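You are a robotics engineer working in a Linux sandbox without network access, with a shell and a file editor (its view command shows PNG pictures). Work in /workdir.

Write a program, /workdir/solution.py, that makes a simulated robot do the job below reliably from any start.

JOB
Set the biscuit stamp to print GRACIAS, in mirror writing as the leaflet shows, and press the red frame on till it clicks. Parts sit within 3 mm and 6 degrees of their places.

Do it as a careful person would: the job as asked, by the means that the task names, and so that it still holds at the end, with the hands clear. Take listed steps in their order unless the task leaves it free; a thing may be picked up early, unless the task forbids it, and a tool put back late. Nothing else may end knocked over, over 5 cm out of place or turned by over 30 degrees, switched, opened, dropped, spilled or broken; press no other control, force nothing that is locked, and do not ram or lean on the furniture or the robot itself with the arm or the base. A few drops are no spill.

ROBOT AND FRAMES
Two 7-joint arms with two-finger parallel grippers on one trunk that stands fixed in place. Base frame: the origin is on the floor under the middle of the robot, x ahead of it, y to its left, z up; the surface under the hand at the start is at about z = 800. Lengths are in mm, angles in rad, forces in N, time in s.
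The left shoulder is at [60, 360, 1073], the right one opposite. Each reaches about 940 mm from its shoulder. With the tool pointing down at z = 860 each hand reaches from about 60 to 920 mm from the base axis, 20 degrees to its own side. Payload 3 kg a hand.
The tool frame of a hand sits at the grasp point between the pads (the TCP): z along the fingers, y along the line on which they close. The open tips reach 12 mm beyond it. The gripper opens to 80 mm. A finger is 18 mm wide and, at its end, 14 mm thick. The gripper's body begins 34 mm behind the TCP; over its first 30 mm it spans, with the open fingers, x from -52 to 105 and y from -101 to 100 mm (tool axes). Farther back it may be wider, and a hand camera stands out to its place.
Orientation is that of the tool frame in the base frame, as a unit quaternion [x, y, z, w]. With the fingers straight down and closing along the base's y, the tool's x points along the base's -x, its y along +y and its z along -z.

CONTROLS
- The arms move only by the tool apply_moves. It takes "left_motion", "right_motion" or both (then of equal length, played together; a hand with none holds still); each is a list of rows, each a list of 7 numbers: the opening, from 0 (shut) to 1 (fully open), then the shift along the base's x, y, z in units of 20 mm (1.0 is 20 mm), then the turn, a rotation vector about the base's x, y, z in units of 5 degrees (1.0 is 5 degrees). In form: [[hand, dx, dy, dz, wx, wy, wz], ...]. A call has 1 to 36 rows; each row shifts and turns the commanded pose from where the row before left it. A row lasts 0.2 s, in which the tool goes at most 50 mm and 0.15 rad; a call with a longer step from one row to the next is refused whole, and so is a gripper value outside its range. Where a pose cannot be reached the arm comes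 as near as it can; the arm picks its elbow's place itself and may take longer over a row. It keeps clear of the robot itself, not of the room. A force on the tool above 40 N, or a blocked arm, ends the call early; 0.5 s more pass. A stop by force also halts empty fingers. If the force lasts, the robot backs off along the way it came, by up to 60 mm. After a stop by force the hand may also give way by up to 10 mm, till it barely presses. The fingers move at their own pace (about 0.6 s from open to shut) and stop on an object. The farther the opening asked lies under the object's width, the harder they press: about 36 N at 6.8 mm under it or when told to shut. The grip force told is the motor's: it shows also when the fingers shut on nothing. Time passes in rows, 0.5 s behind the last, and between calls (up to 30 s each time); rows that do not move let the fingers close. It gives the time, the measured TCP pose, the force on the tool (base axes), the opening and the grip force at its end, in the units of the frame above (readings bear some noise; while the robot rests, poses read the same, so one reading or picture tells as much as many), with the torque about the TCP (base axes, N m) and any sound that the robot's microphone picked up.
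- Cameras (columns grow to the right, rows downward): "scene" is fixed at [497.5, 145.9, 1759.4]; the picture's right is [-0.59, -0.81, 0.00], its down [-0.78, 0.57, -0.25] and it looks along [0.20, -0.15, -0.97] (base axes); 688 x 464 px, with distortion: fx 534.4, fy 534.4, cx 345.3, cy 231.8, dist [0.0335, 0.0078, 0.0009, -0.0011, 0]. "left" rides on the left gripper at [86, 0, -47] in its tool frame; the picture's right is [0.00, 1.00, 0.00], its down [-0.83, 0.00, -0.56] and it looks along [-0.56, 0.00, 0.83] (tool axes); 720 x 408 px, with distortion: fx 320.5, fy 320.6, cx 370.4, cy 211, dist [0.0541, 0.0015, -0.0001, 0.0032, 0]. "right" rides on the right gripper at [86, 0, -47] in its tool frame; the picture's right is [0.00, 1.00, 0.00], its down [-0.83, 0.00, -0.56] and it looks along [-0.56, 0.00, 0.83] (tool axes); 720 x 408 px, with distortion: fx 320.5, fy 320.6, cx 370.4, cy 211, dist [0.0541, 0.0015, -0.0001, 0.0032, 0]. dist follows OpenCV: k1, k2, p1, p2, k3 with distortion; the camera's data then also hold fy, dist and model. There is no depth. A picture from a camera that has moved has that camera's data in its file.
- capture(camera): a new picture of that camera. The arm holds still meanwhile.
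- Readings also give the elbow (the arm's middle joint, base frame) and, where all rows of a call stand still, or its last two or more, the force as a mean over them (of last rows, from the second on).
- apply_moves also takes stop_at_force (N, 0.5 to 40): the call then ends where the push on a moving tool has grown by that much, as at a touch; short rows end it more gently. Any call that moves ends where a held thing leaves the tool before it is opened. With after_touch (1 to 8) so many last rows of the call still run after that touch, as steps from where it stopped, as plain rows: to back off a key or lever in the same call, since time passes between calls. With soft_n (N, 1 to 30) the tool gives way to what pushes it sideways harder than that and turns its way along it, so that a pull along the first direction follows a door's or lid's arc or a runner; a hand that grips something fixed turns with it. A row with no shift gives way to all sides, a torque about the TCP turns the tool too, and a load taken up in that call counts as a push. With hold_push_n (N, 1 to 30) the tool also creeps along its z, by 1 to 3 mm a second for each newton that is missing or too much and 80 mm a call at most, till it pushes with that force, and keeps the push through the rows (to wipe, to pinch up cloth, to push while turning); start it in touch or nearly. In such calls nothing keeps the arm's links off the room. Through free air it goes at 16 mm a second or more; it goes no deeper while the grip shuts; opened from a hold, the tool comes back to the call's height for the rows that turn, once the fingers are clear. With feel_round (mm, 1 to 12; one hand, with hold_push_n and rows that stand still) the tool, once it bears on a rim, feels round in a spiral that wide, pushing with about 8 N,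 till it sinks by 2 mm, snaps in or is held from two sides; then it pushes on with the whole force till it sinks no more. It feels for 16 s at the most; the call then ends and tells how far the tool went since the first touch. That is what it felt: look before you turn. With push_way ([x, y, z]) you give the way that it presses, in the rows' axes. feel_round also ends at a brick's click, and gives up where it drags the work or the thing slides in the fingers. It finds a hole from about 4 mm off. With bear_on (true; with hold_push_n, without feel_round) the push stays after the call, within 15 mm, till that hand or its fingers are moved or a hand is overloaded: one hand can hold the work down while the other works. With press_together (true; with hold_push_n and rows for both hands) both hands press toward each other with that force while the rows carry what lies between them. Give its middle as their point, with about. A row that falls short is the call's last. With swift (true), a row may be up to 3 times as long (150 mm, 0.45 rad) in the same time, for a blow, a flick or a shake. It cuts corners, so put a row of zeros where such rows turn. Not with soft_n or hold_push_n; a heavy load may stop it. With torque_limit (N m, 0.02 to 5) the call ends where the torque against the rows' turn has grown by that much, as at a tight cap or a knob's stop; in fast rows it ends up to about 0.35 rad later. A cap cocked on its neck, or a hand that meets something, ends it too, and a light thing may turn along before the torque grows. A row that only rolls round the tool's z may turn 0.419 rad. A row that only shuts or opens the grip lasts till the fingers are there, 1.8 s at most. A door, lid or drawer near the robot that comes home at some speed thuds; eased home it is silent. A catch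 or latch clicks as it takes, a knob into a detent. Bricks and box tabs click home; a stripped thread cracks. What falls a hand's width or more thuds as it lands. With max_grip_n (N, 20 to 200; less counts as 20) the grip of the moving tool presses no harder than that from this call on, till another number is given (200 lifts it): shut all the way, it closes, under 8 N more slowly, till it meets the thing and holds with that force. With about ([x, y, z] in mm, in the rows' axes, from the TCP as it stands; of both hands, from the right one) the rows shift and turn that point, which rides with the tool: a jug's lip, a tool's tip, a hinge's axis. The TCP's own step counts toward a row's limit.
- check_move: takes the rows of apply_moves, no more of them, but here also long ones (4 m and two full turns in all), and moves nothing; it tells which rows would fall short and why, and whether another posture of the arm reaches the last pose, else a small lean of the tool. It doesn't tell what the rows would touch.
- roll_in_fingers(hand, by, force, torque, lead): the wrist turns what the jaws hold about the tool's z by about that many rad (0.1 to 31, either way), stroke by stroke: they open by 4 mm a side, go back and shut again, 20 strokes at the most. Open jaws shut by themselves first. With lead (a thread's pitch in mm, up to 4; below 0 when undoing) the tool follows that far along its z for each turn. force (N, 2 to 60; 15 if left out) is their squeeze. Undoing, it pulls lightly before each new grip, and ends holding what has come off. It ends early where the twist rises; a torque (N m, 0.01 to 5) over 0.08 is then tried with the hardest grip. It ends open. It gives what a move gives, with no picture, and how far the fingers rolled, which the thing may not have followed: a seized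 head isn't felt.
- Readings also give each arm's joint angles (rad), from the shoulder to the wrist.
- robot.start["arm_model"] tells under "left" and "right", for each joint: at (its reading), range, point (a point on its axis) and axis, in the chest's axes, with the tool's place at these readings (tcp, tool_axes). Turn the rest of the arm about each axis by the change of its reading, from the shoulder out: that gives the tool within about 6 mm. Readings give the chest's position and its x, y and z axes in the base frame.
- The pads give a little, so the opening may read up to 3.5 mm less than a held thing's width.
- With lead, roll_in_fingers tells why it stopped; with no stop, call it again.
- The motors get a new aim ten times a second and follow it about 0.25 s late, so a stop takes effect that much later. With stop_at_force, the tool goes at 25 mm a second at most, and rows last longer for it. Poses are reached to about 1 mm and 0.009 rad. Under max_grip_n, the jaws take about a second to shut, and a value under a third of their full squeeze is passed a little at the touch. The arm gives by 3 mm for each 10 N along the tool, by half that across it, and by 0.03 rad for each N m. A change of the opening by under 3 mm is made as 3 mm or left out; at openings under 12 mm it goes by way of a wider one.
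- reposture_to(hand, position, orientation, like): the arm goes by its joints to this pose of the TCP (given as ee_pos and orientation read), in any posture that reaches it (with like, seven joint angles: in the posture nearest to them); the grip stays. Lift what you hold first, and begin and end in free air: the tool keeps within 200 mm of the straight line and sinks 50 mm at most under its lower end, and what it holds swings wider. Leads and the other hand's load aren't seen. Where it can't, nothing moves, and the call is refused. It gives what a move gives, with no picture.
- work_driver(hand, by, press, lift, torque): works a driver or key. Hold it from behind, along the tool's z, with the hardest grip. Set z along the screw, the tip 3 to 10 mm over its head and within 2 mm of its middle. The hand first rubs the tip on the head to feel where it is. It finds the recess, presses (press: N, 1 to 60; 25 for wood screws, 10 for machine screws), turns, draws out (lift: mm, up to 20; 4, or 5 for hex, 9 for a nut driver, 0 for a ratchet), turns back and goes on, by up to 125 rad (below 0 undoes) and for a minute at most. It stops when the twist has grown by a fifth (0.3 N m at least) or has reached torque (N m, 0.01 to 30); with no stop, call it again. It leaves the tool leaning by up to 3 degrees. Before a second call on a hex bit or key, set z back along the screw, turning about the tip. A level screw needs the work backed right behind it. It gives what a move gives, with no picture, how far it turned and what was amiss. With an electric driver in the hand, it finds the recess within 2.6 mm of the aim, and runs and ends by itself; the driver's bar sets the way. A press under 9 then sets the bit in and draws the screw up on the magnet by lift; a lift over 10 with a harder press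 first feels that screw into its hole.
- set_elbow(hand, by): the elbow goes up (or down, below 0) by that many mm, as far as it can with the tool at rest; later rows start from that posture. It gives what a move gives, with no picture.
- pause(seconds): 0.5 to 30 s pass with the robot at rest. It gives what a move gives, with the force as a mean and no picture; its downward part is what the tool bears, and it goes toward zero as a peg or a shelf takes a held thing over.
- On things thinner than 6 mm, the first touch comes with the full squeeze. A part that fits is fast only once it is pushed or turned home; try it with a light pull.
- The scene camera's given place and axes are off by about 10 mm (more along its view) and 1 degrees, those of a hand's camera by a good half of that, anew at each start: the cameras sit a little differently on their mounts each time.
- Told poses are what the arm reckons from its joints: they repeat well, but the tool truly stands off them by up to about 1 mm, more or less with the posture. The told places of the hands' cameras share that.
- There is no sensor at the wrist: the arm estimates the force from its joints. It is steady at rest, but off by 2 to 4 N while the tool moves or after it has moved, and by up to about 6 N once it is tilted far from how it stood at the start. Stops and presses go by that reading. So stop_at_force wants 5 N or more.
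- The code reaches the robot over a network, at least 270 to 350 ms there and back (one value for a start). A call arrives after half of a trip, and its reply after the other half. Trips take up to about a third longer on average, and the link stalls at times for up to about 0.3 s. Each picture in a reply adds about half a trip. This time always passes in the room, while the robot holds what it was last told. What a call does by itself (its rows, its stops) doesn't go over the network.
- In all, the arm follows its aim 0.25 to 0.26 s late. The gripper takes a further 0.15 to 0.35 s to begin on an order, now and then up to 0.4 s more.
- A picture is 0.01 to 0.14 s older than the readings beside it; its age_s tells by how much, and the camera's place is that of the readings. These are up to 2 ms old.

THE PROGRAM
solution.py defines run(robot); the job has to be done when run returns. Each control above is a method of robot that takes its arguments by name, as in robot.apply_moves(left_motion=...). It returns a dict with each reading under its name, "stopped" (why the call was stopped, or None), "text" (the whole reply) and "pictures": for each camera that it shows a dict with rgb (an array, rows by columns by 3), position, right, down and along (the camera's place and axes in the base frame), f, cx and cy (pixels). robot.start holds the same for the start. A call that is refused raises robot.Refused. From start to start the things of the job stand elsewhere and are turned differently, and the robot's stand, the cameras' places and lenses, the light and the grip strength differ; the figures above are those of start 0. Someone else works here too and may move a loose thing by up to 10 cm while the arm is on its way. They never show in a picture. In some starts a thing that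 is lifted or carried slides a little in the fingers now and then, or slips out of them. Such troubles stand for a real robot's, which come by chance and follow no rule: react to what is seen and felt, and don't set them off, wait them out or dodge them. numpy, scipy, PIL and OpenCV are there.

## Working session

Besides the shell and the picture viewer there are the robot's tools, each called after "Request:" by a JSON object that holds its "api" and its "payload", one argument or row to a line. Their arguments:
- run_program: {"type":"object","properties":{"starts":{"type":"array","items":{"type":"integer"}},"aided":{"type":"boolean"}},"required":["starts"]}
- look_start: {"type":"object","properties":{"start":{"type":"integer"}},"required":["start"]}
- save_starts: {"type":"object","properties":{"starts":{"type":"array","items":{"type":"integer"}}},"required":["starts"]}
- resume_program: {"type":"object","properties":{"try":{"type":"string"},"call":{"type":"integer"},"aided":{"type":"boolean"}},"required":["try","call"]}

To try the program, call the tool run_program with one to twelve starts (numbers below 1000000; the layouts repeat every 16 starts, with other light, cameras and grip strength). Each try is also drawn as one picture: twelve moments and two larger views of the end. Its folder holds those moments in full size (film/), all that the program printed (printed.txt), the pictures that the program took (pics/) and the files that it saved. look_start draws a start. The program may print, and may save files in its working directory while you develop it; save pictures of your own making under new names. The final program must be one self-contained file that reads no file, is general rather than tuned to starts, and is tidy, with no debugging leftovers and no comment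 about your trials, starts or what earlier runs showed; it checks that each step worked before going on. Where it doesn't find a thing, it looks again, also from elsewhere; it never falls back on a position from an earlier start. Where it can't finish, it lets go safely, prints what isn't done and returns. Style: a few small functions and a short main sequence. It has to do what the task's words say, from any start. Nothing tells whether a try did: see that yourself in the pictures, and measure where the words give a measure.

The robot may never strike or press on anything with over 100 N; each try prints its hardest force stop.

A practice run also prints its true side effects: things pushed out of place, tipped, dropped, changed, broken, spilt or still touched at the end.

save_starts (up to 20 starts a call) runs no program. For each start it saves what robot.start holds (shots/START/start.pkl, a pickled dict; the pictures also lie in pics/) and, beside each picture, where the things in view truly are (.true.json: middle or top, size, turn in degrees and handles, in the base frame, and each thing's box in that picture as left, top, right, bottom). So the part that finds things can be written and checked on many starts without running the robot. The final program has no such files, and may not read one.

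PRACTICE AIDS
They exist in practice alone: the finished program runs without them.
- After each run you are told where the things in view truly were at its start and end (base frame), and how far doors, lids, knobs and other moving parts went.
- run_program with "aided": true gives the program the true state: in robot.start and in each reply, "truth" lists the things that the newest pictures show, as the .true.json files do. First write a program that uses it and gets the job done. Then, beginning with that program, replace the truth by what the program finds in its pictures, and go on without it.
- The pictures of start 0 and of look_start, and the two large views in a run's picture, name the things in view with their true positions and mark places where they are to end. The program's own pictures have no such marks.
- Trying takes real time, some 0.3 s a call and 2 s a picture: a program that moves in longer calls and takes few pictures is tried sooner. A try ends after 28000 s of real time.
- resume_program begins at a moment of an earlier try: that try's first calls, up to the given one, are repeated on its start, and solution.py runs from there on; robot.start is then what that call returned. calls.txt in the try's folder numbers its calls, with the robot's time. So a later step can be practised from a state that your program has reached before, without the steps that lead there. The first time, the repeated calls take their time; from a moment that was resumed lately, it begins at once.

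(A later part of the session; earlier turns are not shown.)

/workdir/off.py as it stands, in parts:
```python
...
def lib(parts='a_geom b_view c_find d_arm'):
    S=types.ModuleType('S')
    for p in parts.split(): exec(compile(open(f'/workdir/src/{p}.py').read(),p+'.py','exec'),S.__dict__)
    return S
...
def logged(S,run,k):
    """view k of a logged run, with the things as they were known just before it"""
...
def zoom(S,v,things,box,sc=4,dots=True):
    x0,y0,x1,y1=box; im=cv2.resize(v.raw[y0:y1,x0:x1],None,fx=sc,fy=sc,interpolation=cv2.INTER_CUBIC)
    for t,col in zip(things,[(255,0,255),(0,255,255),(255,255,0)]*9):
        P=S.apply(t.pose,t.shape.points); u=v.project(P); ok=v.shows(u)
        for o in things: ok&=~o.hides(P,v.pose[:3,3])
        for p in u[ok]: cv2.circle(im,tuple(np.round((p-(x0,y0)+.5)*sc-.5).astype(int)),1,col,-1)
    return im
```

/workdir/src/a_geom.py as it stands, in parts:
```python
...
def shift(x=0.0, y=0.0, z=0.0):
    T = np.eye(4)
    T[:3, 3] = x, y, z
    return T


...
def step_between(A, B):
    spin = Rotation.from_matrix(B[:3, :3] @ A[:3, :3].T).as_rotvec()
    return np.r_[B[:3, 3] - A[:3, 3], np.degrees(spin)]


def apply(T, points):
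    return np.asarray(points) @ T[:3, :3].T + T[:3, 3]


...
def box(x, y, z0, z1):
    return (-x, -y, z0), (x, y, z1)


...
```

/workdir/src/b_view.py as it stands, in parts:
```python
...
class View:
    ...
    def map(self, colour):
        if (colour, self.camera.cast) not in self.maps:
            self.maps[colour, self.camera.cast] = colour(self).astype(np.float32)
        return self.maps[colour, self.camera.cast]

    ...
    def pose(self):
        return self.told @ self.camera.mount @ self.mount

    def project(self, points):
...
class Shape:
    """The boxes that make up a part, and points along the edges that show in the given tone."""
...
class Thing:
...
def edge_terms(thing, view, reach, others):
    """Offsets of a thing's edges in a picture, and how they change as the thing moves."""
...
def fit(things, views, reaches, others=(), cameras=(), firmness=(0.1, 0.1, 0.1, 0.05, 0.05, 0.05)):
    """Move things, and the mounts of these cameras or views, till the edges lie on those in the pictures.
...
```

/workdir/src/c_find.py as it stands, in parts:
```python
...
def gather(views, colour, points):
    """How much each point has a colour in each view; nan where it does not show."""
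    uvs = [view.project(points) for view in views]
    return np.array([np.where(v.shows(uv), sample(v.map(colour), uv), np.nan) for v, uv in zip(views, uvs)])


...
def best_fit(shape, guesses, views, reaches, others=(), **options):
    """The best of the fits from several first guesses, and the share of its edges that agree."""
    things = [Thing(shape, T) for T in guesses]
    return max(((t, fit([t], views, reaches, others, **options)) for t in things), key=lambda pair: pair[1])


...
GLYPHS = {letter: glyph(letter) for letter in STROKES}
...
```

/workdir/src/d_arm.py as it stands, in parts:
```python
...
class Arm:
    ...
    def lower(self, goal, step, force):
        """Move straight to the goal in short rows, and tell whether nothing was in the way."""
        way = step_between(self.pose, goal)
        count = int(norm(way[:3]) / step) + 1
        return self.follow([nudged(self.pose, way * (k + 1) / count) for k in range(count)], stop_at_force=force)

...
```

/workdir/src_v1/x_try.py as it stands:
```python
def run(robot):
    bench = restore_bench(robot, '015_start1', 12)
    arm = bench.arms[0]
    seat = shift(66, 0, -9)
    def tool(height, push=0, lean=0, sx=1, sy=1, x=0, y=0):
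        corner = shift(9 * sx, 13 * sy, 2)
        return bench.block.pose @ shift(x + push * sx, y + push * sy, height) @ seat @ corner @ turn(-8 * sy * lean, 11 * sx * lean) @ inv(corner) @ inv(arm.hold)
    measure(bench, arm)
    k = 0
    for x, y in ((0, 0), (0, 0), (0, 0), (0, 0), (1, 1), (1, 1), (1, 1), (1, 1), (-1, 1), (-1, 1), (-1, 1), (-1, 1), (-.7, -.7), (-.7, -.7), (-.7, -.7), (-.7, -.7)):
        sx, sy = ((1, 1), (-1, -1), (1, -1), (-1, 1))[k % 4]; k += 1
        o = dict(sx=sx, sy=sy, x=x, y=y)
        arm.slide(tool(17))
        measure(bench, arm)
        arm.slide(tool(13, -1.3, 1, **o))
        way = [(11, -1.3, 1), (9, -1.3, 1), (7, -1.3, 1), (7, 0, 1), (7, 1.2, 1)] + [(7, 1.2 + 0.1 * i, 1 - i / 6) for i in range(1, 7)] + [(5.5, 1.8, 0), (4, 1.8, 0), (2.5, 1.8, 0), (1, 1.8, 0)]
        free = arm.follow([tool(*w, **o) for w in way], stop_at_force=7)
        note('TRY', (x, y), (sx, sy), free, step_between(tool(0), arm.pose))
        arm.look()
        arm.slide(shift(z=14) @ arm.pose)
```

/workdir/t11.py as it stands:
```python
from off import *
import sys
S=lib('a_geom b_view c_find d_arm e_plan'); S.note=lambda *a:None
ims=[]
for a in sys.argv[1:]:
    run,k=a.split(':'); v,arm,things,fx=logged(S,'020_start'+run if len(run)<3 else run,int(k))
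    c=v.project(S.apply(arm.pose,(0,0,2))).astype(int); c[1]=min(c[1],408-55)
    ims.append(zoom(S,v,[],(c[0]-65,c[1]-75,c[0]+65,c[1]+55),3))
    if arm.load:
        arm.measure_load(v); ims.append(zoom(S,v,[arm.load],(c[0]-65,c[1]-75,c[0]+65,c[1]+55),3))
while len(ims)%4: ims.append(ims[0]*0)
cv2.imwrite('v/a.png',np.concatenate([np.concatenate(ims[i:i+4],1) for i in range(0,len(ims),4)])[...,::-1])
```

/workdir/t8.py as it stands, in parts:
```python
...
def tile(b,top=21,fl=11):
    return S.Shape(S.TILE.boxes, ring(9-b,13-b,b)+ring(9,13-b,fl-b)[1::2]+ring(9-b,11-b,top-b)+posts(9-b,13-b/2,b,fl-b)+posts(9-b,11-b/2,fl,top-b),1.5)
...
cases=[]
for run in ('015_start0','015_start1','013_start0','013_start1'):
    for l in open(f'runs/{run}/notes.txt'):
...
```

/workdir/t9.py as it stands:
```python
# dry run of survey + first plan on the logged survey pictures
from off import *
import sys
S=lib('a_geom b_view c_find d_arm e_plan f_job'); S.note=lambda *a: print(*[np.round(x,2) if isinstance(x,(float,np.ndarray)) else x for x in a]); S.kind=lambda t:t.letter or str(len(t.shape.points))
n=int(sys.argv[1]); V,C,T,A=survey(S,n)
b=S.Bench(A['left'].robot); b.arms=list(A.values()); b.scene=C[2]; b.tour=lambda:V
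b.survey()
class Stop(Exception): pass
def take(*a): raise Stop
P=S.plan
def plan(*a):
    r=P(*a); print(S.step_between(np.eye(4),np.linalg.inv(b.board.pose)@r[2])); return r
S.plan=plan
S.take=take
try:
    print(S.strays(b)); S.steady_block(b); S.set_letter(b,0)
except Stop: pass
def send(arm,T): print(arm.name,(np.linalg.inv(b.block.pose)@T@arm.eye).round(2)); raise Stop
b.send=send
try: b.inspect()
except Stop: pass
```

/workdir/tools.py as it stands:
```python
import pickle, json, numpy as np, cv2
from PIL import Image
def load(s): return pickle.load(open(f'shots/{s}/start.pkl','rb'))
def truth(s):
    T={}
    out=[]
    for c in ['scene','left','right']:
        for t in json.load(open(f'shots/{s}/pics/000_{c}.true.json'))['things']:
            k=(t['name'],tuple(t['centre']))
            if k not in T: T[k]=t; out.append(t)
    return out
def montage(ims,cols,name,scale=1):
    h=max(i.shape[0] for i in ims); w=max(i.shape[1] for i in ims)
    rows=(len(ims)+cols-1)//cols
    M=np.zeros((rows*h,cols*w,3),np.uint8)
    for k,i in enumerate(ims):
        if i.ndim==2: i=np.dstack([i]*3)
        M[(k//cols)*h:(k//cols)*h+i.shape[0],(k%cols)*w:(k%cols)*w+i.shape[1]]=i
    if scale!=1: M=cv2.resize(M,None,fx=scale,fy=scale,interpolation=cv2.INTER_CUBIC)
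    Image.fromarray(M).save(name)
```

```bash
cd /workdir
cat > t12.py <<'EOF'
from off import *
import copy, itertools
from multiprocessing import Pool
S=lib('a_geom b_view c_find d_arm e_plan'); S.note=lambda *a:None; cv2.setNumThreads(0)
def holds(runs):
    out=[]
    for run in runs:
        D=pickle.load(open(f'runs/{run}/log.pkl','rb')); cur=None
        for k,l in enumerate(D['log']):
            a=l['st']['arms'].get(l['cam'])
            if a and a[2] is not None and l['st']['things'][a[2]][0] not in('frame','block',430) and l['r'][l['cam']+'_ee_pos'][2]<930:
                if cur is None: cur=(run,[],a[1]); out.append(cur)
                cur[1].append(k)
            else: cur=None
    return out
def ncc(tile,v):
    f=S.gather([v],S.dark,S.apply(tile.pose,S.FACE))[0]
    m=cv2.matchTemplate(np.float32(np.nan_to_num(f,nan=np.nanmean(f))),S.GLYPHS[tile.letter],cv2.TM_CCOEFF_NORMED); i,j=np.unravel_index(m.argmax(),m.shape)
    return m.max(),(i-3)/2,(j-3)/2
def one(h):
    run,ks,hold=h; out=[]
    for k in ks[:3]+ks[3:][-1:]:
        v,arm,things,fx=logged(S,run,k); inner=copy.copy(v); inner.told=arm.eye
        t=S.Thing(S.TILE,hold,arm.load.letter); q=S.fit([t],[inner],(5,4,3,2,2),firmness=(1,1,1,12,1,12))
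        d=S.step_between(hold,t.pose); inner.open=np.ones_like(inner.open)
        out.append('q%.2f %4.1f %4.1f p%4.1f n%.2f %4.1f %4.1f'%(q,d[0],d[2],d[4],*ncc(t,inner)))
    return '%s %2d %s %4.0f '%(run[2]+run[9:],ks[0],arm.load.letter,np.degrees(np.arctan2((hold[:3,2])[0],-hold[2,2])))+' | '.join(out)
if __name__=='__main__':
    H=holds(['020_start%d'%n for n in (0,1,2,3,4,5,9,14)])
    for r in Pool(2).map(one,H): print(r)
EOF
export OMP_NUM_THREADS=1 OPENBLAS_NUM_THREADS=1; python3 t12.py
```

```text
00 12 G  -10 q0.61 -0.5 -0.2 p-0.8 n0.19  1.5 -0.5 | q0.65 -0.7 -0.0 p-0.4 n0.37  1.5 -0.5
00 16 R   30 q0.76 -0.1 -0.1 p-0.2 n0.72  0.5  0.0 | q0.80  0.1 -0.3 p-0.2 n0.72  0.5  0.0
00 20 A   20 q0.73  0.2  0.2 p 2.4 n0.75 -1.0  0.0 | q0.74 -0.3  0.2 p 1.6 n0.76 -1.0  0.0
00 26 C  -10 q0.67  0.1 -0.2 p 0.9 n0.34  1.5  0.0 | q0.61 -0.7  0.1 p 0.7 n0.24  1.5  0.0 | q0.53 -0.6  0.2 p 1.3 n0.50  1.5  0.0 | q0.53 -0.4  0.0 p 0.9 n0.53  1.5  0.0
00 77 C  -10 q0.59 -0.5 -0.7 p 1.0 n0.33  1.5  0.0 | q0.53 -0.8 -0.5 p 1.0 n0.32  1.5  0.0 | q0.52 -1.0 -0.3 p 0.9 n0.37  1.5  0.0 | q0.57 -0.9 -0.4 p 1.1 n0.43  1.5  0.0
01 12 G   10 q0.70  0.3 -0.3 p 0.9 n0.78 -1.0  0.0 | q0.72  0.0 -0.4 p-1.3 n0.76 -1.0  0.0 | q0.71  0.4 -0.5 p 0.9 n0.75 -1.5  0.0
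01 17 R   -0 q0.73 -0.3  0.1 p 1.5 n0.75 -1.0  0.5 | q0.72 -0.1  0.0 p 1.7 n0.72 -1.5  0.5
01 23 A   10 q0.74 -0.8  0.1 p 0.6 n0.79 -1.0 -0.5 | q0.72 -0.6 -0.1 p 0.7 n0.76 -1.0 -0.5
01 27 C  -20 q0.59 -0.7  0.1 p 0.1 n0.44 -1.5  0.0 | q0.62 -0.8  0.4 p 1.3 n0.43 -1.5  0.0 | q0.59 -1.3  0.4 p-0.1 n0.41 -1.5  0.0 | q0.53 -0.7  0.3 p 1.5 n0.48 -1.5  0.0
02 12 G   10 q0.62 -1.0  0.8 p 1.2 n0.71  1.5  0.0 | q0.71 -1.0  0.6 p 0.9 n0.69  1.5  0.0 | q0.69 -0.7  0.5 p 1.0 n0.68  1.5  0.0
02 17 R   -0 q0.55 -0.1 -0.5 p 0.5 n0.38  1.5 -0.5 | q0.51 -0.6 -0.2 p 0.5 n0.25  1.5 -0.5 | q0.49 -0.4 -0.3 p 0.8 n0.23  1.5 -0.5
03 12 G   10 q0.63  0.1 -0.3 p 0.1 n0.67  1.5 -0.5 | q0.74  0.2 -0.3 p 0.1 n0.66  1.5 -0.5 | q0.71  0.1 -0.5 p-1.7 n0.65  1.5  0.0
03 34 R   -0 q0.65  0.0 -1.1 p 0.1 n0.40  1.5 -0.5 | q0.53 -0.7 -0.5 p 0.5 n0.34  1.5  0.0 | q0.61 -0.4 -0.6 p 0.6 n0.35  1.5  0.0
03 51 A   10 q0.73  0.2 -0.5 p 0.1 n0.73 -1.5 -0.5 | q0.73  0.2 -0.7 p-2.1 n0.70 -1.0 -0.5
03 55 C   -0 q0.65  0.0 -0.7 p 1.2 n0.68  1.5  0.5 | q0.55 -0.4 -0.5 p 1.3 n0.58  1.5  0.0 | q0.53 -0.2 -0.6 p 1.2 n0.60  1.5  0.5 | q0.47 -0.2 -0.6 p 1.3 n0.60  1.5  0.5
03 91 C   10 q0.57 -0.5 -0.3 p-0.5 n0.73  1.5  0.5 | q0.64 -1.1  0.3 p-0.2 n0.74  1.5  0.5
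03 95 I   -0 q0.69 -1.3 -0.3 p-0.9 n0.68  1.5  0.5 | q0.69 -1.8  0.0 p-0.9 n0.63  1.5  0.5
04 24 G   -0 q0.56  0.7 -0.6 p 1.6 n0.56  1.5  0.0 | q0.42  0.8 -0.8 p 1.2 n0.50  1.5  0.0
04 30 R   10 q0.55 -0.0 -0.4 p 2.0 n0.59  1.5  0.0 | q0.52 -1.0 -0.1 p 1.1 n0.47  1.5  0.0 | q0.54 -1.2 -0.4 p 0.2 n0.45  1.5  0.0
04 37 A  -10 q0.68 -0.2 -0.2 p 0.9 n0.18  1.5  0.0 | q0.55 -0.9  0.1 p 0.5 n0.27  1.5  0.0
04 41 C   -0 q0.67 -0.3 -0.6 p 0.4 n0.76 -1.5  0.0 | q0.68 -0.4 -0.4 p 0.6 n0.76 -1.5  0.0
04 47 I   -0 q0.69  0.0 -0.6 p 1.5 n0.45  1.5  0.0 | q0.55  0.1 -0.7 p 1.5 n0.53  1.5  0.0
05 12 G   -0 q0.64 -0.2 -0.6 p 0.8 n0.53  1.5  0.0 | q0.65  0.1 -0.8 p 0.7 n0.49  1.5  0.0
05 16 R  -10 q0.59  0.3 -0.4 p 0.4 n0.20  1.5 -1.5 | q0.46 -0.3 -0.3 p-0.3 n0.27  1.5 -1.5 | q0.37  0.8 -1.1 p-0.3 n0.07  1.5 -1.5 | q0.52 -0.3 -0.2 p-0.2 n0.20  1.5 -1.0
05 53 R   -0 q0.68  0.2 -0.4 p 1.0 n0.41  1.5 -0.5 | q0.51  0.1 -0.3 p 1.2 n0.30  1.5 -0.5 | q0.54  0.1 -0.3 p 1.0 n0.32  1.5  0.0 | q0.57  0.1 -0.3 p 1.1 n0.32  1.5 -0.5
09 12 G   10 q0.67 -0.6  0.8 p 2.0 n0.60  1.5 -0.5 | q0.73 -0.8  0.9 p 1.7 n0.60  1.5 -0.5
09 16 R   -0 q0.57  1.9 -1.1 p-1.2 n-0.09  1.5 -1.5 | q0.44 -0.9  0.5 p 2.5 n0.05  1.5  0.5 | q0.42  1.3 -0.2 p 3.8 n0.05 -1.5  0.0
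014 14 G   40 q0.49 -0.4  0.5 p-0.5 n0.67  0.5 -1.5 | q0.46  0.4 -0.2 p-0.2 n0.60  0.5 -1.5 | q0.40  0.6 -1.8 p-1.5 n0.50  0.5 -1.5
```

```bash
cd /workdir && cat > t13.py <<'EOF'
from t12 import *
import sys
H=holds(['020_start%d'%n for n in (0,1,2,3,4,5,9,14)]); ims=[]
for a in sys.argv[1:]:
    n,k=a.split(':'); k=int(k); run='020_start'+n; hold=[h for r,ks,h in H if r==run and k in ks][0]
    v,arm,things,fx=logged(S,run,k); inner=copy.copy(v); inner.told=arm.eye
    t=S.Thing(S.TILE,hold); S.fit([t],[inner],(5,4,3,2,2),firmness=(1,1,1,12,1,12))
    c=inner.project(S.apply(t.pose,(0,0,11))).astype(int); c[1]=min(c[1],408-65)
    im=zoom(S,inner,[t],(c[0]-65,c[1]-65,c[0]+65,c[1]+65),4); ims.append(im)
cv2.imwrite('v/a.png',np.concatenate([np.concatenate(ims[i:i+3],1) for i in range(0,len(ims),3)])[...,::-1])
EOF
rm -f v/a.png; python3 t13.py 2:17 9:16 5:16 4:25 1:12 14:15
```

```text
(no output)
```

View /workdir/v/a.png

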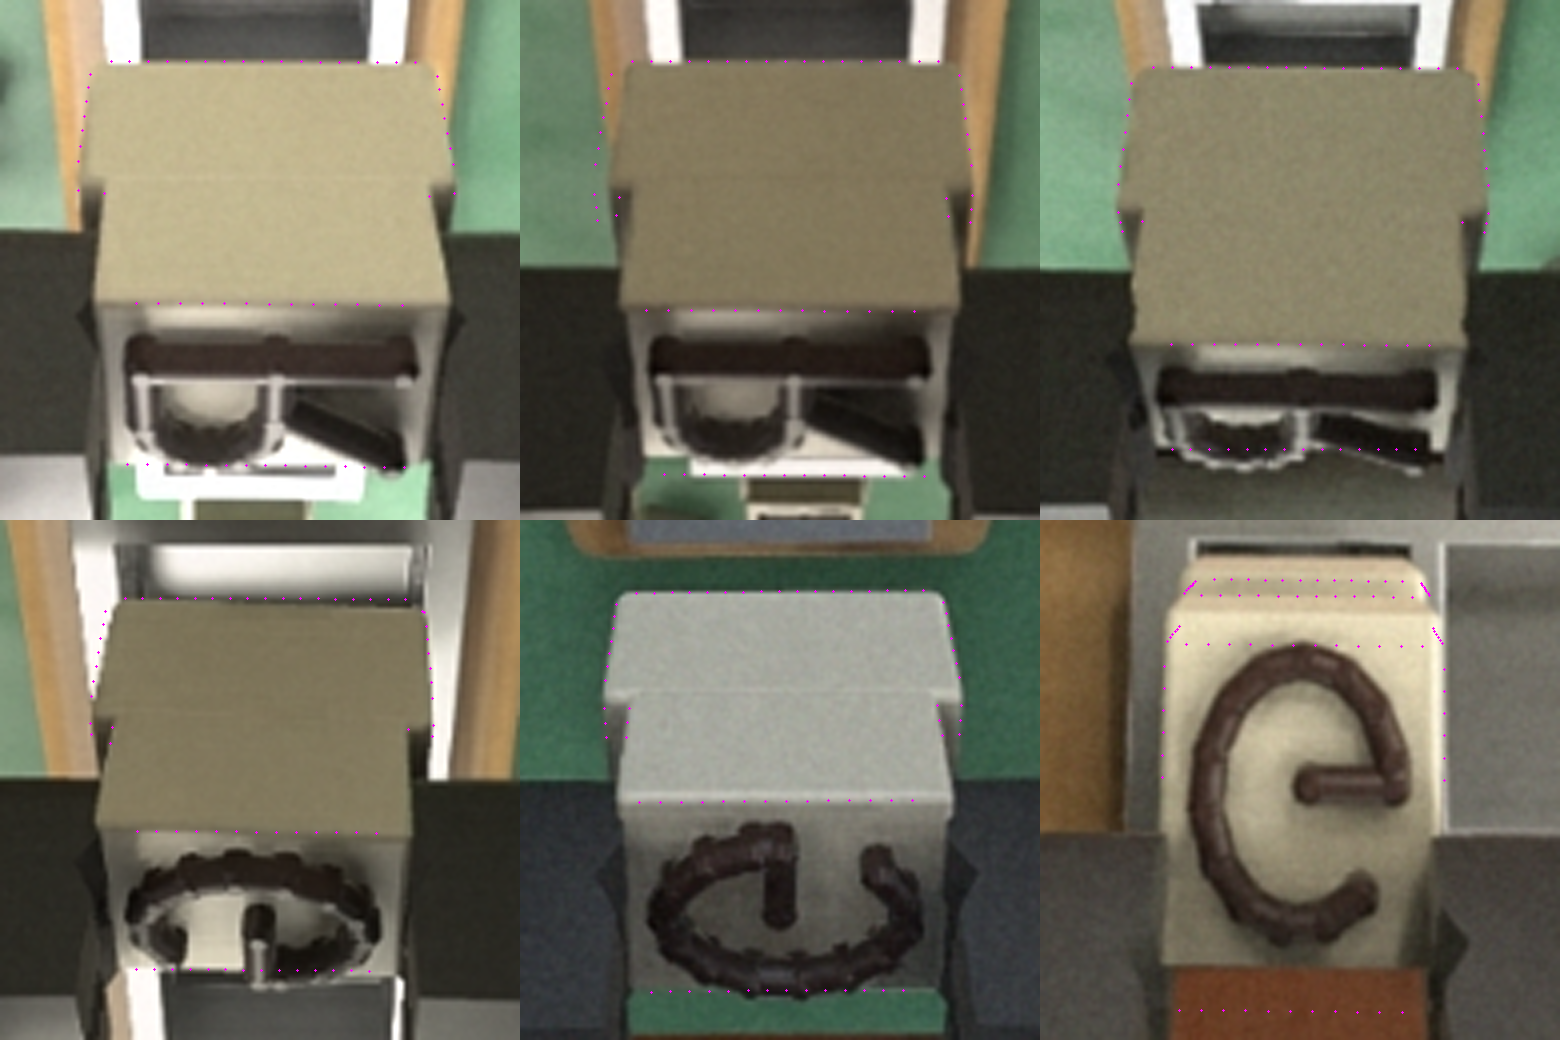

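```bash
cd /workdir && cat > t14.py <<'EOF'
from t12 import *
import sys
H=holds(['020_start%d'%n for n in (0,1,2,3,4,5,9,14)]+['015_start0','015_start1'])
ring,posts=S.ring,S.posts
def fingers(w): return S.Thing(S.Shape([((-8.5,w/2+.3,-34),(8.5,40,11.5)),((-8.5,-40,-34),(8.5,-w/2-.3,11.5))],ring(1,1,0),1),np.eye(4))
def prep(run,k):
    v,arm,things,fx=logged(S,run,k); inner=copy.copy(v); inner.told=arm.eye; inner.open=np.pad(np.ones(np.subtract(v.blue.shape, 8), np.float32), 4)
    return v,arm,inner,[fingers(22 if arm.width>19.5 else 18)]
def one(h):
    run,ks,hold=h; v,arm,inner,F=prep(run,ks[0])
    t,q=S.best_fit(S.TILE,[S.shift(x,0,z)@hold for x,z in((0,0),(1,1),(-1,-1),(-1,1),(1,-1))],[inner],(5,4,3,2,2),F,firmness=(.3,.3,.3,2,.3,2))
    d=S.step_between(hold,t.pose)
    P,sl,off,n=S.edge_terms(t,inner,2,F); L=S.apply(np.linalg.inv(t.pose),P); sgn=np.sign(S.apply(np.linalg.inv(t.pose),inner.pose[:3,3])[0]); L[:,0]*=sgn
    out=np.einsum('ni,ni->n',sl,P-S.apply(t.pose,(0,0,11))); o=off*np.sign(out)/np.linalg.norm(sl,axis=1)
    cls={'bot':L[:,2]<.1,'flpost':(abs(L[:,1])>12.9)&(L[:,2]>.1)&(L[:,2]<10.9),'sh':(abs(L[:,1])>12.9)&(L[:,2]>10.9),'uppost':(abs(abs(L[:,1])-11)<.1)&(L[:,2]<20.6)&(L[:,2]>1),'front':(L[:,2]>20.6)&(L[:,0]>8.9),'side':(L[:,2]>20.6)&(abs(L[:,0])<8.9),'back':(L[:,2]>20.6)&(L[:,0]<-8.9)}
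    r=[np.median(o[m]) if m.any() else np.nan for m in cls.values()]
    c=inner.project(S.apply(t.pose,(0,0,11))).astype(int); c[1]=min(c[1],408-65)
    return '%s %2d q%.2f %s %s'%(run[1:3]+run[9:],ks[0],q,d.round(1),np.round(r,2)),r,zoom(S,inner,[t,*F],(c[0]-65,c[1]-65,c[0]+65,c[1]+65),3)
if __name__=='__main__':
    R=Pool(2).map(one,H)
    for r in R: print(r[0])
    print(np.nanmedian([r[1] for r in R],0))
    ims=[R[i][2] for i in (0,3,10,12,17,23,26,27)]
    cv2.imwrite('v/a.png',np.concatenate([np.concatenate(ims[i:i+4],1) for i in range(0,len(ims),4)])[...,::-1])
EOF
rm -f v/a.png; export OMP_NUM_THREADS=1 OPENBLAS_NUM_THREADS=1; python3 t14.py
```

```text
200 12 q0.59 [-1.4  0.1  0.9  0.3  0.5 -0.1] [ 0.01  0.07  0.22  0.02  0.02 -0.14  0.36]
200 16 q0.68 [-0.1  0.2 -0.1 -0.2 -0.2 -0.2] [-0.01  0.   -0.19 -0.03  0.01  0.1   0.02]
200 20 q0.68 [-0.1  0.4  0.6  0.   2.8 -0.1] [ 0.05 -0.02  0.1   0.09 -0.   -0.16  0.08]
200 26 q0.60 [ 0.   0.3 -0.1  0.1  1.4  0. ] [ 0.11 -0.07  0.03 -0.01  0.09 -0.38  0.05]
200 77 q0.63 [-1.1  0.2  0.3 -0.3  2.8  0.1] [ 0.06  0.06  0.09 -0.11  0.03 -0.15  0.55]
201 12 q0.72 [ 0.1  0.4 -0.1 -0.2  1.3  0.1] [-0.03  0.03  0.15  0.09  0.06 -0.06 -0.06]
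201 17 q0.81 [-0.4  0.   0.2  0.6  1.9 -0.1] [-0.01  0.05  0.08  0.09 -0.02 -0.1   0.06]
201 23 q0.76 [-1.   0.3  0.3 -0.4  0.7  0.2] [-0.06  0.07  0.1   0.17 -0.   -0.1  -0.02]
201 27 q0.71 [-1.2  0.3  0.4 -0.3 -0.1  0.1] [ 0.02  0.11 -0.02 -0.01 -0.05 -0.05  0.12]
202 12 q0.70 [-1.1  0.3  1.  -0.2  1.4  0. ] [-0.03 -0.02  0.18  0.24  0.02 -0.07 -0.04]
202 17 q0.60 [-0.2  0.1 -0.3  0.3  0.8  0. ] [-0.02  0.05  0.07  0.12  0.02 -0.2   0.04]
203 12 q0.64 [ 0.3 -0.1 -0.4  0.2  0.  -0.2] [-0.01 -0.2   0.03  0.15 -0.01 -0.06 -0.05]
203 34 q0.72 [-0.2  0.1 -0.9 -0.2  0.2  0.1] [ 0.04 -0.03 -0.08  0.04  0.01 -0.09  0.14]
203 51 q0.73 [-0.1  0.5 -0.6 -0.3 -2.3  0. ] [-0.03  0.05  0.23  0.02  0.   -0.12 -0.01]
203 55 q0.71 [ 0.1  0.4 -0.7 -0.3  1.3  0. ] [ 0.01 -0.01  0.02  0.06  0.02 -0.05 -0.  ]
203 91 q0.70 [-0.5  0.2 -0.3 -0.8 -0.8  0.4] [-0.    0.05 -0.06  0.01  0.   -0.1   0.05]
203 95 q0.77 [-1.3  0.  -0.3  0.2 -1.  -0.2] [-0.   -0.03  0.06  0.11  0.01 -0.03  0.01]
204 24 q0.63 [-0.7  0.9 -0.3 -0.6  0.4  0.3] [-0.03 -0.02  0.06  0.33  0.01 -0.07 -0.13]
204 30 q0.69 [ 0.   0.8 -0.3 -0.5  2.8  0.3] [-0.02  0.03  0.02  0.15  0.02 -0.07 -0.03]
204 37 q0.67 [-1.   0.4  1.5 -0.3  4.9  0.4] [-0.05  0.09  0.24 -0.09 -0.03  0.01 -0.08]
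204 41 q0.78 [-0.6  0.3 -0.3 -0.   0.5 -0.1] [-0.    0.09  0.11  0.02  0.   -0.08 -0.01]
204 47 q0.69 [ 0.   0.5 -0.6 -0.1  1.6  0. ] [-0.02  0.08  0.12  0.17  0.01 -0.16 -0.  ]
205 12 q0.71 [-0.3  0.4 -0.5 -0.2  0.9  0.4] [-0.03  0.05  0.08  0.13 -0.01 -0.06  0.1 ]
205 16 q0.65 [-0.2  0.4  0.5 -0.   2.   0.2] [ 0.01  0.02  0.16  0.07  0.04 -0.12  0.2 ]
205 53 q0.72 [ 0.1  0.4 -0.2 -0.2  1.1  0.2] [ 0.01  0.04  0.03  0.14  0.06 -0.12  0.11]
209 12 q0.64 [-1.   0.1  1.1  0.5  2.3 -0.2] [-0.    0.08  0.06  0.11  0.02 -0.3   0.03]
209 16 q0.58 [-0.7  0.2  1.5 -0.1  0.1  0.2] [ 0.13 -0.05  0.    0.07  0.09 -0.42  0.12]
2014 14 q0.69 [ 0.1  0.3  2.6 -0.1 -0.4 -0. ] [ 0.05 -0.09 -0.14 -0.03  0.12  0.01  0.03]
150 12 q0.55 [ 0.5 -0.1  1.7  0.2  2.7 -0.1] [ 0.13 -0.13 -0.03  0.    0.04 -0.16  0.01]
150 21 q0.68 [-0.8  0.2  0.4 -0.4  0.6 -0.1] [-0.05  0.05  0.06  0.09 -0.18  0.09 -0.11]
150 26 q0.38 [ 0.9  0.6  2.3 -0.1  2.1 -0.1] [-0.   -0.09 -0.06  0.   -0.03  0.03   nan]
150 39 q0.60 [-0.6  0.1  0.5  0.1  2.5 -0.1] [ 0.06  0.07  0.12 -0.08  0.03 -0.15  0.09]
150 46 q0.24 [ 1.  -0.4  2.2 -0.   0.2  0.1] [-0.02  0.08 -0.1  -0.1  -0.23   nan  0.56]
151 12 q0.71 [-0.7  0.1  0.5  0.4  0.6 -0.1] [-0.01  0.04  0.17  0.08  0.   -0.18  0.01]
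151 36 q0.71 [-0.2 -0.   0.  -0.   0.1  0. ] [-0.03  0.04  0.19  0.07  0.   -0.16 -0.  ]
151 45 q0.80 [-0.7  0.2  0.8 -0.2  1.8  0.3] [-0.02  0.11  0.21  0.07  0.01 -0.12  0.03]
151 50 q0.74 [-1.4  0.2  0.9 -0.3  1.3  0.1] [-0.03  0.07  0.22  0.12 -0.   -0.18 -0.01]
151 57 q0.71 [-0.4  0.1  1.1 -0.1  2.6  0.1] [-0.14  0.1   0.01 -0.01 -0.07  0.06 -0.15]
151 64 q0.69 [-0.3  0.   0.5  0.2  1.7 -0.1] [-0.01  0.07  0.06  0.13  0.01 -0.23  0.  ]
151 71 q0.75 [-0.9  0.3  0.7 -0.4  1.7  0.2] [-0.02  0.07  0.19  0.1  -0.01 -0.14 -0.  ]
151 76 q0.63 [-0.6 -0.3  0.3  0.6  1.   0.3] [ 0.02  0.05  0.05  0.06 -0.01 -0.14  0.02]
[-0.01  0.05  0.06  0.07  0.01 -0.11  0.02]
```

View /workdir/v/a.png

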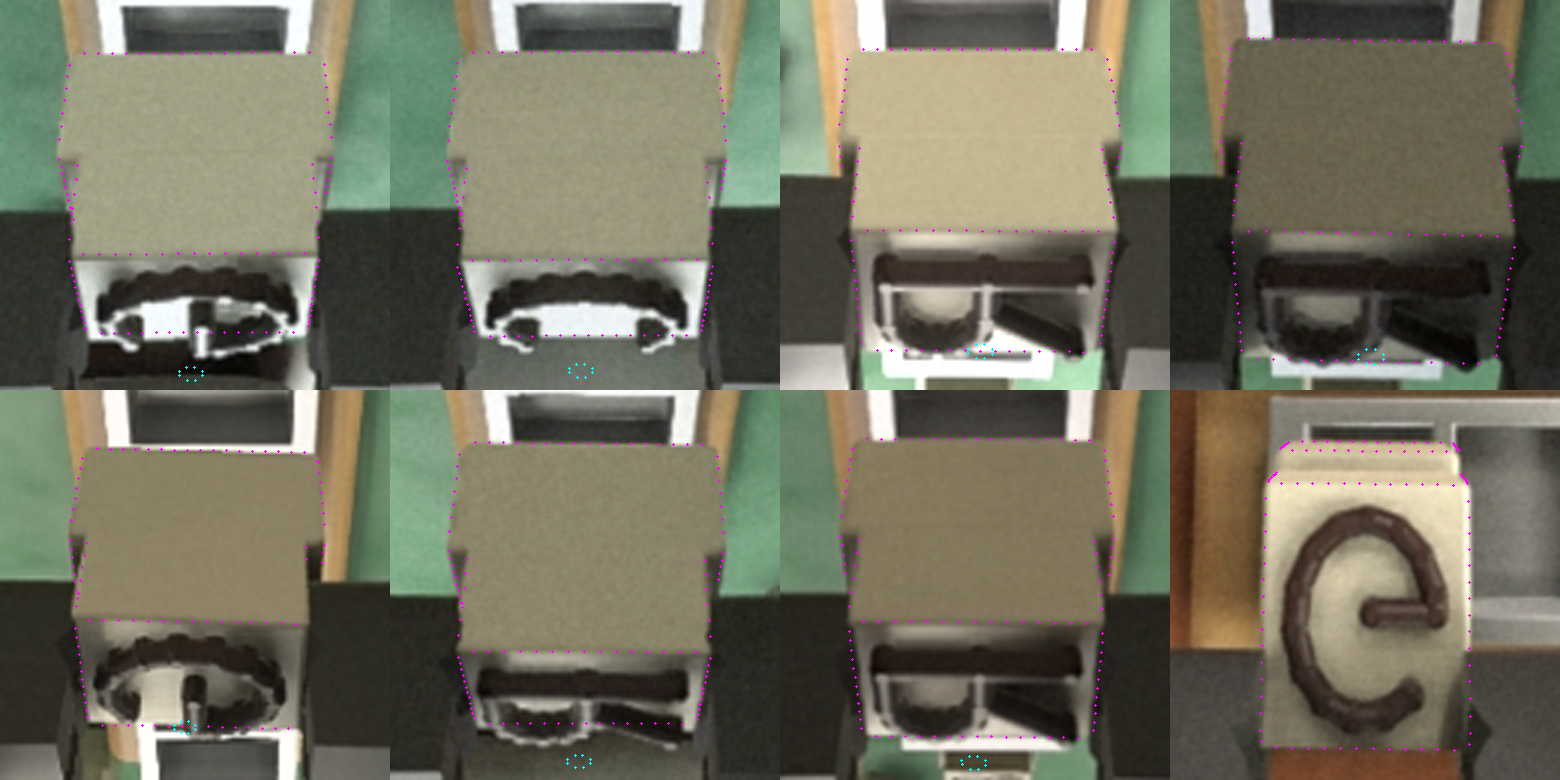

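```bash
cd /workdir && cat > t15.py <<'EOF'
from t14 import *
def tile(c,h,e,ct=None):
    ct=c if ct is None else ct
    return S.Shape([S.box(9-max(e,c,ct),13-max(e,c),c,11), S.box(9-max(e,c,ct),11-max(e,ct),10,h)], ring(9-c,13-c,c)+ring(9-c,13-e,11)[1::2]+ring(9-ct,11-e,h)+posts(9-e,13-e,c,11)+posts(9-e,11-e,11,h),1.5)
M={'old':S.TILE,'a':tile(.25,20.7,.08),'b':tile(.25,20.7,.08,.08),'c':tile(.25,20.4,.08,.25),'d':tile(.25,21,.08,.25),'e':tile(.4,20.7,.08,.1),'f':tile(.1,20.4,.08,.1)}
def one(h):
    run,ks,hold=h; v,arm,inner,F=prep(run,ks[0]); out=[]
    for sh in M.values():
        t,q=S.best_fit(sh,[S.shift(x,0,z)@hold for x,z in((0,0),(1,1),(-1,-1),(-1,1),(1,-1))],[inner],(5,4,3,2,2),F,firmness=(.3,.3,.3,2,.3,2))
        out.append([q,*S.step_between(hold,t.pose)[[0,2,4]]])
    return out
R=np.array(Pool(2).map(one,[h for i,h in enumerate(H) if i not in(27,30,32)]))
for i,n in enumerate(M): print(n,np.median(R[:,i],0),np.subtract(*np.percentile(R[:,i],(84,16),axis=0))/2)
EOF
export OMP_NUM_THREADS=1 OPENBLAS_NUM_THREADS=1; python3 t15.py
```

```text
old [ 0.7  -0.47  0.3   1.2 ] [0.06 0.52 0.63 1.23]
a [ 0.69  0.39 -0.33  1.13] [0.07 0.51 0.79 1.29]
b [ 0.69  0.44 -0.19  1.53] [0.06 0.42 0.67 1.34]
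c [ 0.68  0.67 -0.46  1.92] [0.05 0.51 0.73 2.14]
d [ 0.69  0.21 -0.12  0.59] [0.06 0.52 0.66 1.02]
e [ 0.68  0.84 -0.11  2.2 ] [0.05 0.53 0.65 1.5 ]
f [ 0.71  0.47 -0.39  1.57] [0.06 0.51 0.61 1.73]
```

```bash
cd /workdir && grep -v "pocket\|load\|track block" runs/020_start3/notes.txt | cut -c1-150 | sed -n '4,6p;11,50p'; cat > t16.py <<'EOF'
from off import *
import sys
S=lib('a_geom b_view c_find d_arm e_plan'); S.note=lambda *a:None
ims=[]
for a in sys.argv[1:]:
    run,k=a.split(':'); v,arm,things,fx=logged(S,run,int(k))
    im=zoom(S,v,things,(160,0,560,400),1) if arm else cv2.resize(zoom(S,v,things,(112,0,576,464),1),(400,400)); cv2.putText(im,a[4:],(5,15),0,.5,(255,255,0)); ims.append(im)
while len(ims)%4: ims.append(ims[0]*0)
cv2.imwrite('v/a.png',np.concatenate([np.concatenate(ims[i:i+4],1) for i in range(0,len(ims),4)])[...,::-1])
EOF
rm -f v/a.png; python3 t16.py 020_start3:{16,17,18,19,20,21} 020_start0:{63,64}
```

```text
27/10 73s   spots (- -)
27/10 73s SURVEY AUPSCAIGE? ()
27/10 73s PLAN tile G right (22 34 0.00 True) 11.39 10.05 True
45/14 132s MATE 1 [-1.3 0.2] [-0.8 0.5 -0.0 -0.2 -0.1 -0.3]
48/15 135s PLAN tile ? right (26 80 3.00 False) 30.51 30.00 False
50/16 142s track tile ? 0.73 [0.3 0.3 0.3 0.1 -0.0 0.7]
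52/16 146s at True [-0.4 0.4 0.2 -0.2 -0.1 0.3]
53/16 148s width 25.30 26
57/16 162s down False [0.4 -0.4 1.7 -0.1 -0.1 0.1]
60/17 166s rest 0.69 (None 90.71 [0.1 -0.4 -2.4 -0.4 -0.4 0.3])
60/17 166s PLAN tile ? left (26 38 0.00 True) 9.29 10.00 False
63/18 178s track tile ? 0.68 [-0.9 -0.6 0.1 -0.0 0.0 -0.0]
65/18 183s at True [0.1 0.1 -0.2 0.1 -0.1 -0.0]
66/18 184s width 25.30 26
69/18 192s down True [0.2 0.2 0.8 -0.1 0.1 0.3]
72/19 195s rest 0.84 (None 90.05 [-0.2 1.0 -1.1 0.1 -0.0 -0.6])
72/19 195s PLAN tile ? right (22 34 0.00 True) 40.05 30.00 False
75/20 205s track tile ? 0.72 [0.4 0.3 0.7 0.0 0.0 0.1]
77/20 209s at True [-0.4 -0.5 0.2 0.0 0.1 -0.2]
78/20 210s width 20.70 22
81/20 219s down False [0.0 -0.0 2.0 0.1 -0.0 -0.0]
84/21 222s rest 0.62 None
84/21 222s TROUBLE a tile did not come to rest where it was put
111/32 290s survey block 0.70 [-0.3 60.1 38.9 0.1 0.2 180.0]
111/32 290s survey frame 0.59 [75.0 -158.0 -5.3 -0.3 -29.0 175.8]
111/32 290s   spots (-)
111/32 290s   spots (-)
111/32 290s SURVEY AISUPRCAE (0)
111/32 290s PLAN tile R right (22 34 0.00 True) 1.06 0.05 True
113/33 320s track tile R 0.76 [0.5 0.3 -0.4 -0.1 -0.0 -0.3]
115/33 324s at True [-0.1 0.3 0.3 0.0 -0.1 0.1]
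116/33 326s width 21.10 22
125/35 344s MATE 0 [0.0 0.0] [-0.1 -0.0 4.7 -0.3 -0.2 0.2]
130/36 351s MATE 1 [-0.4 0.2] [-0.5 0.2 0.7 -0.0 0.0 -0.3]
133/37 354s PLAN tile A left (22 36 1.73 False) 40.32 39.82 False
136/38 363s track tile A 0.78 [0.3 -0.3 -0.2 -0.1 -0.1 0.7]
138/38 368s at True [0.0 0.1 0.4 0.0 0.2 -0.0]
139/38 369s width 20.50 22
140/38 371s   ! apply_moves stopped in row 3 (left hand): the held thing left the tool; the comman ()
141/38 372s TROUBLE a part slipped out of the fingers
167/49 437s survey block 0.69 [3.8 60.0 39.1 -0.1 -0.2 179.6]
167/49 437s survey frame 0.59 [75.1 -159.1 -4.2 -0.1 -23.5 176.7]
167/49 437s   spots ((0.75 None [-228.6 48.5 3.3] 102.61))
```

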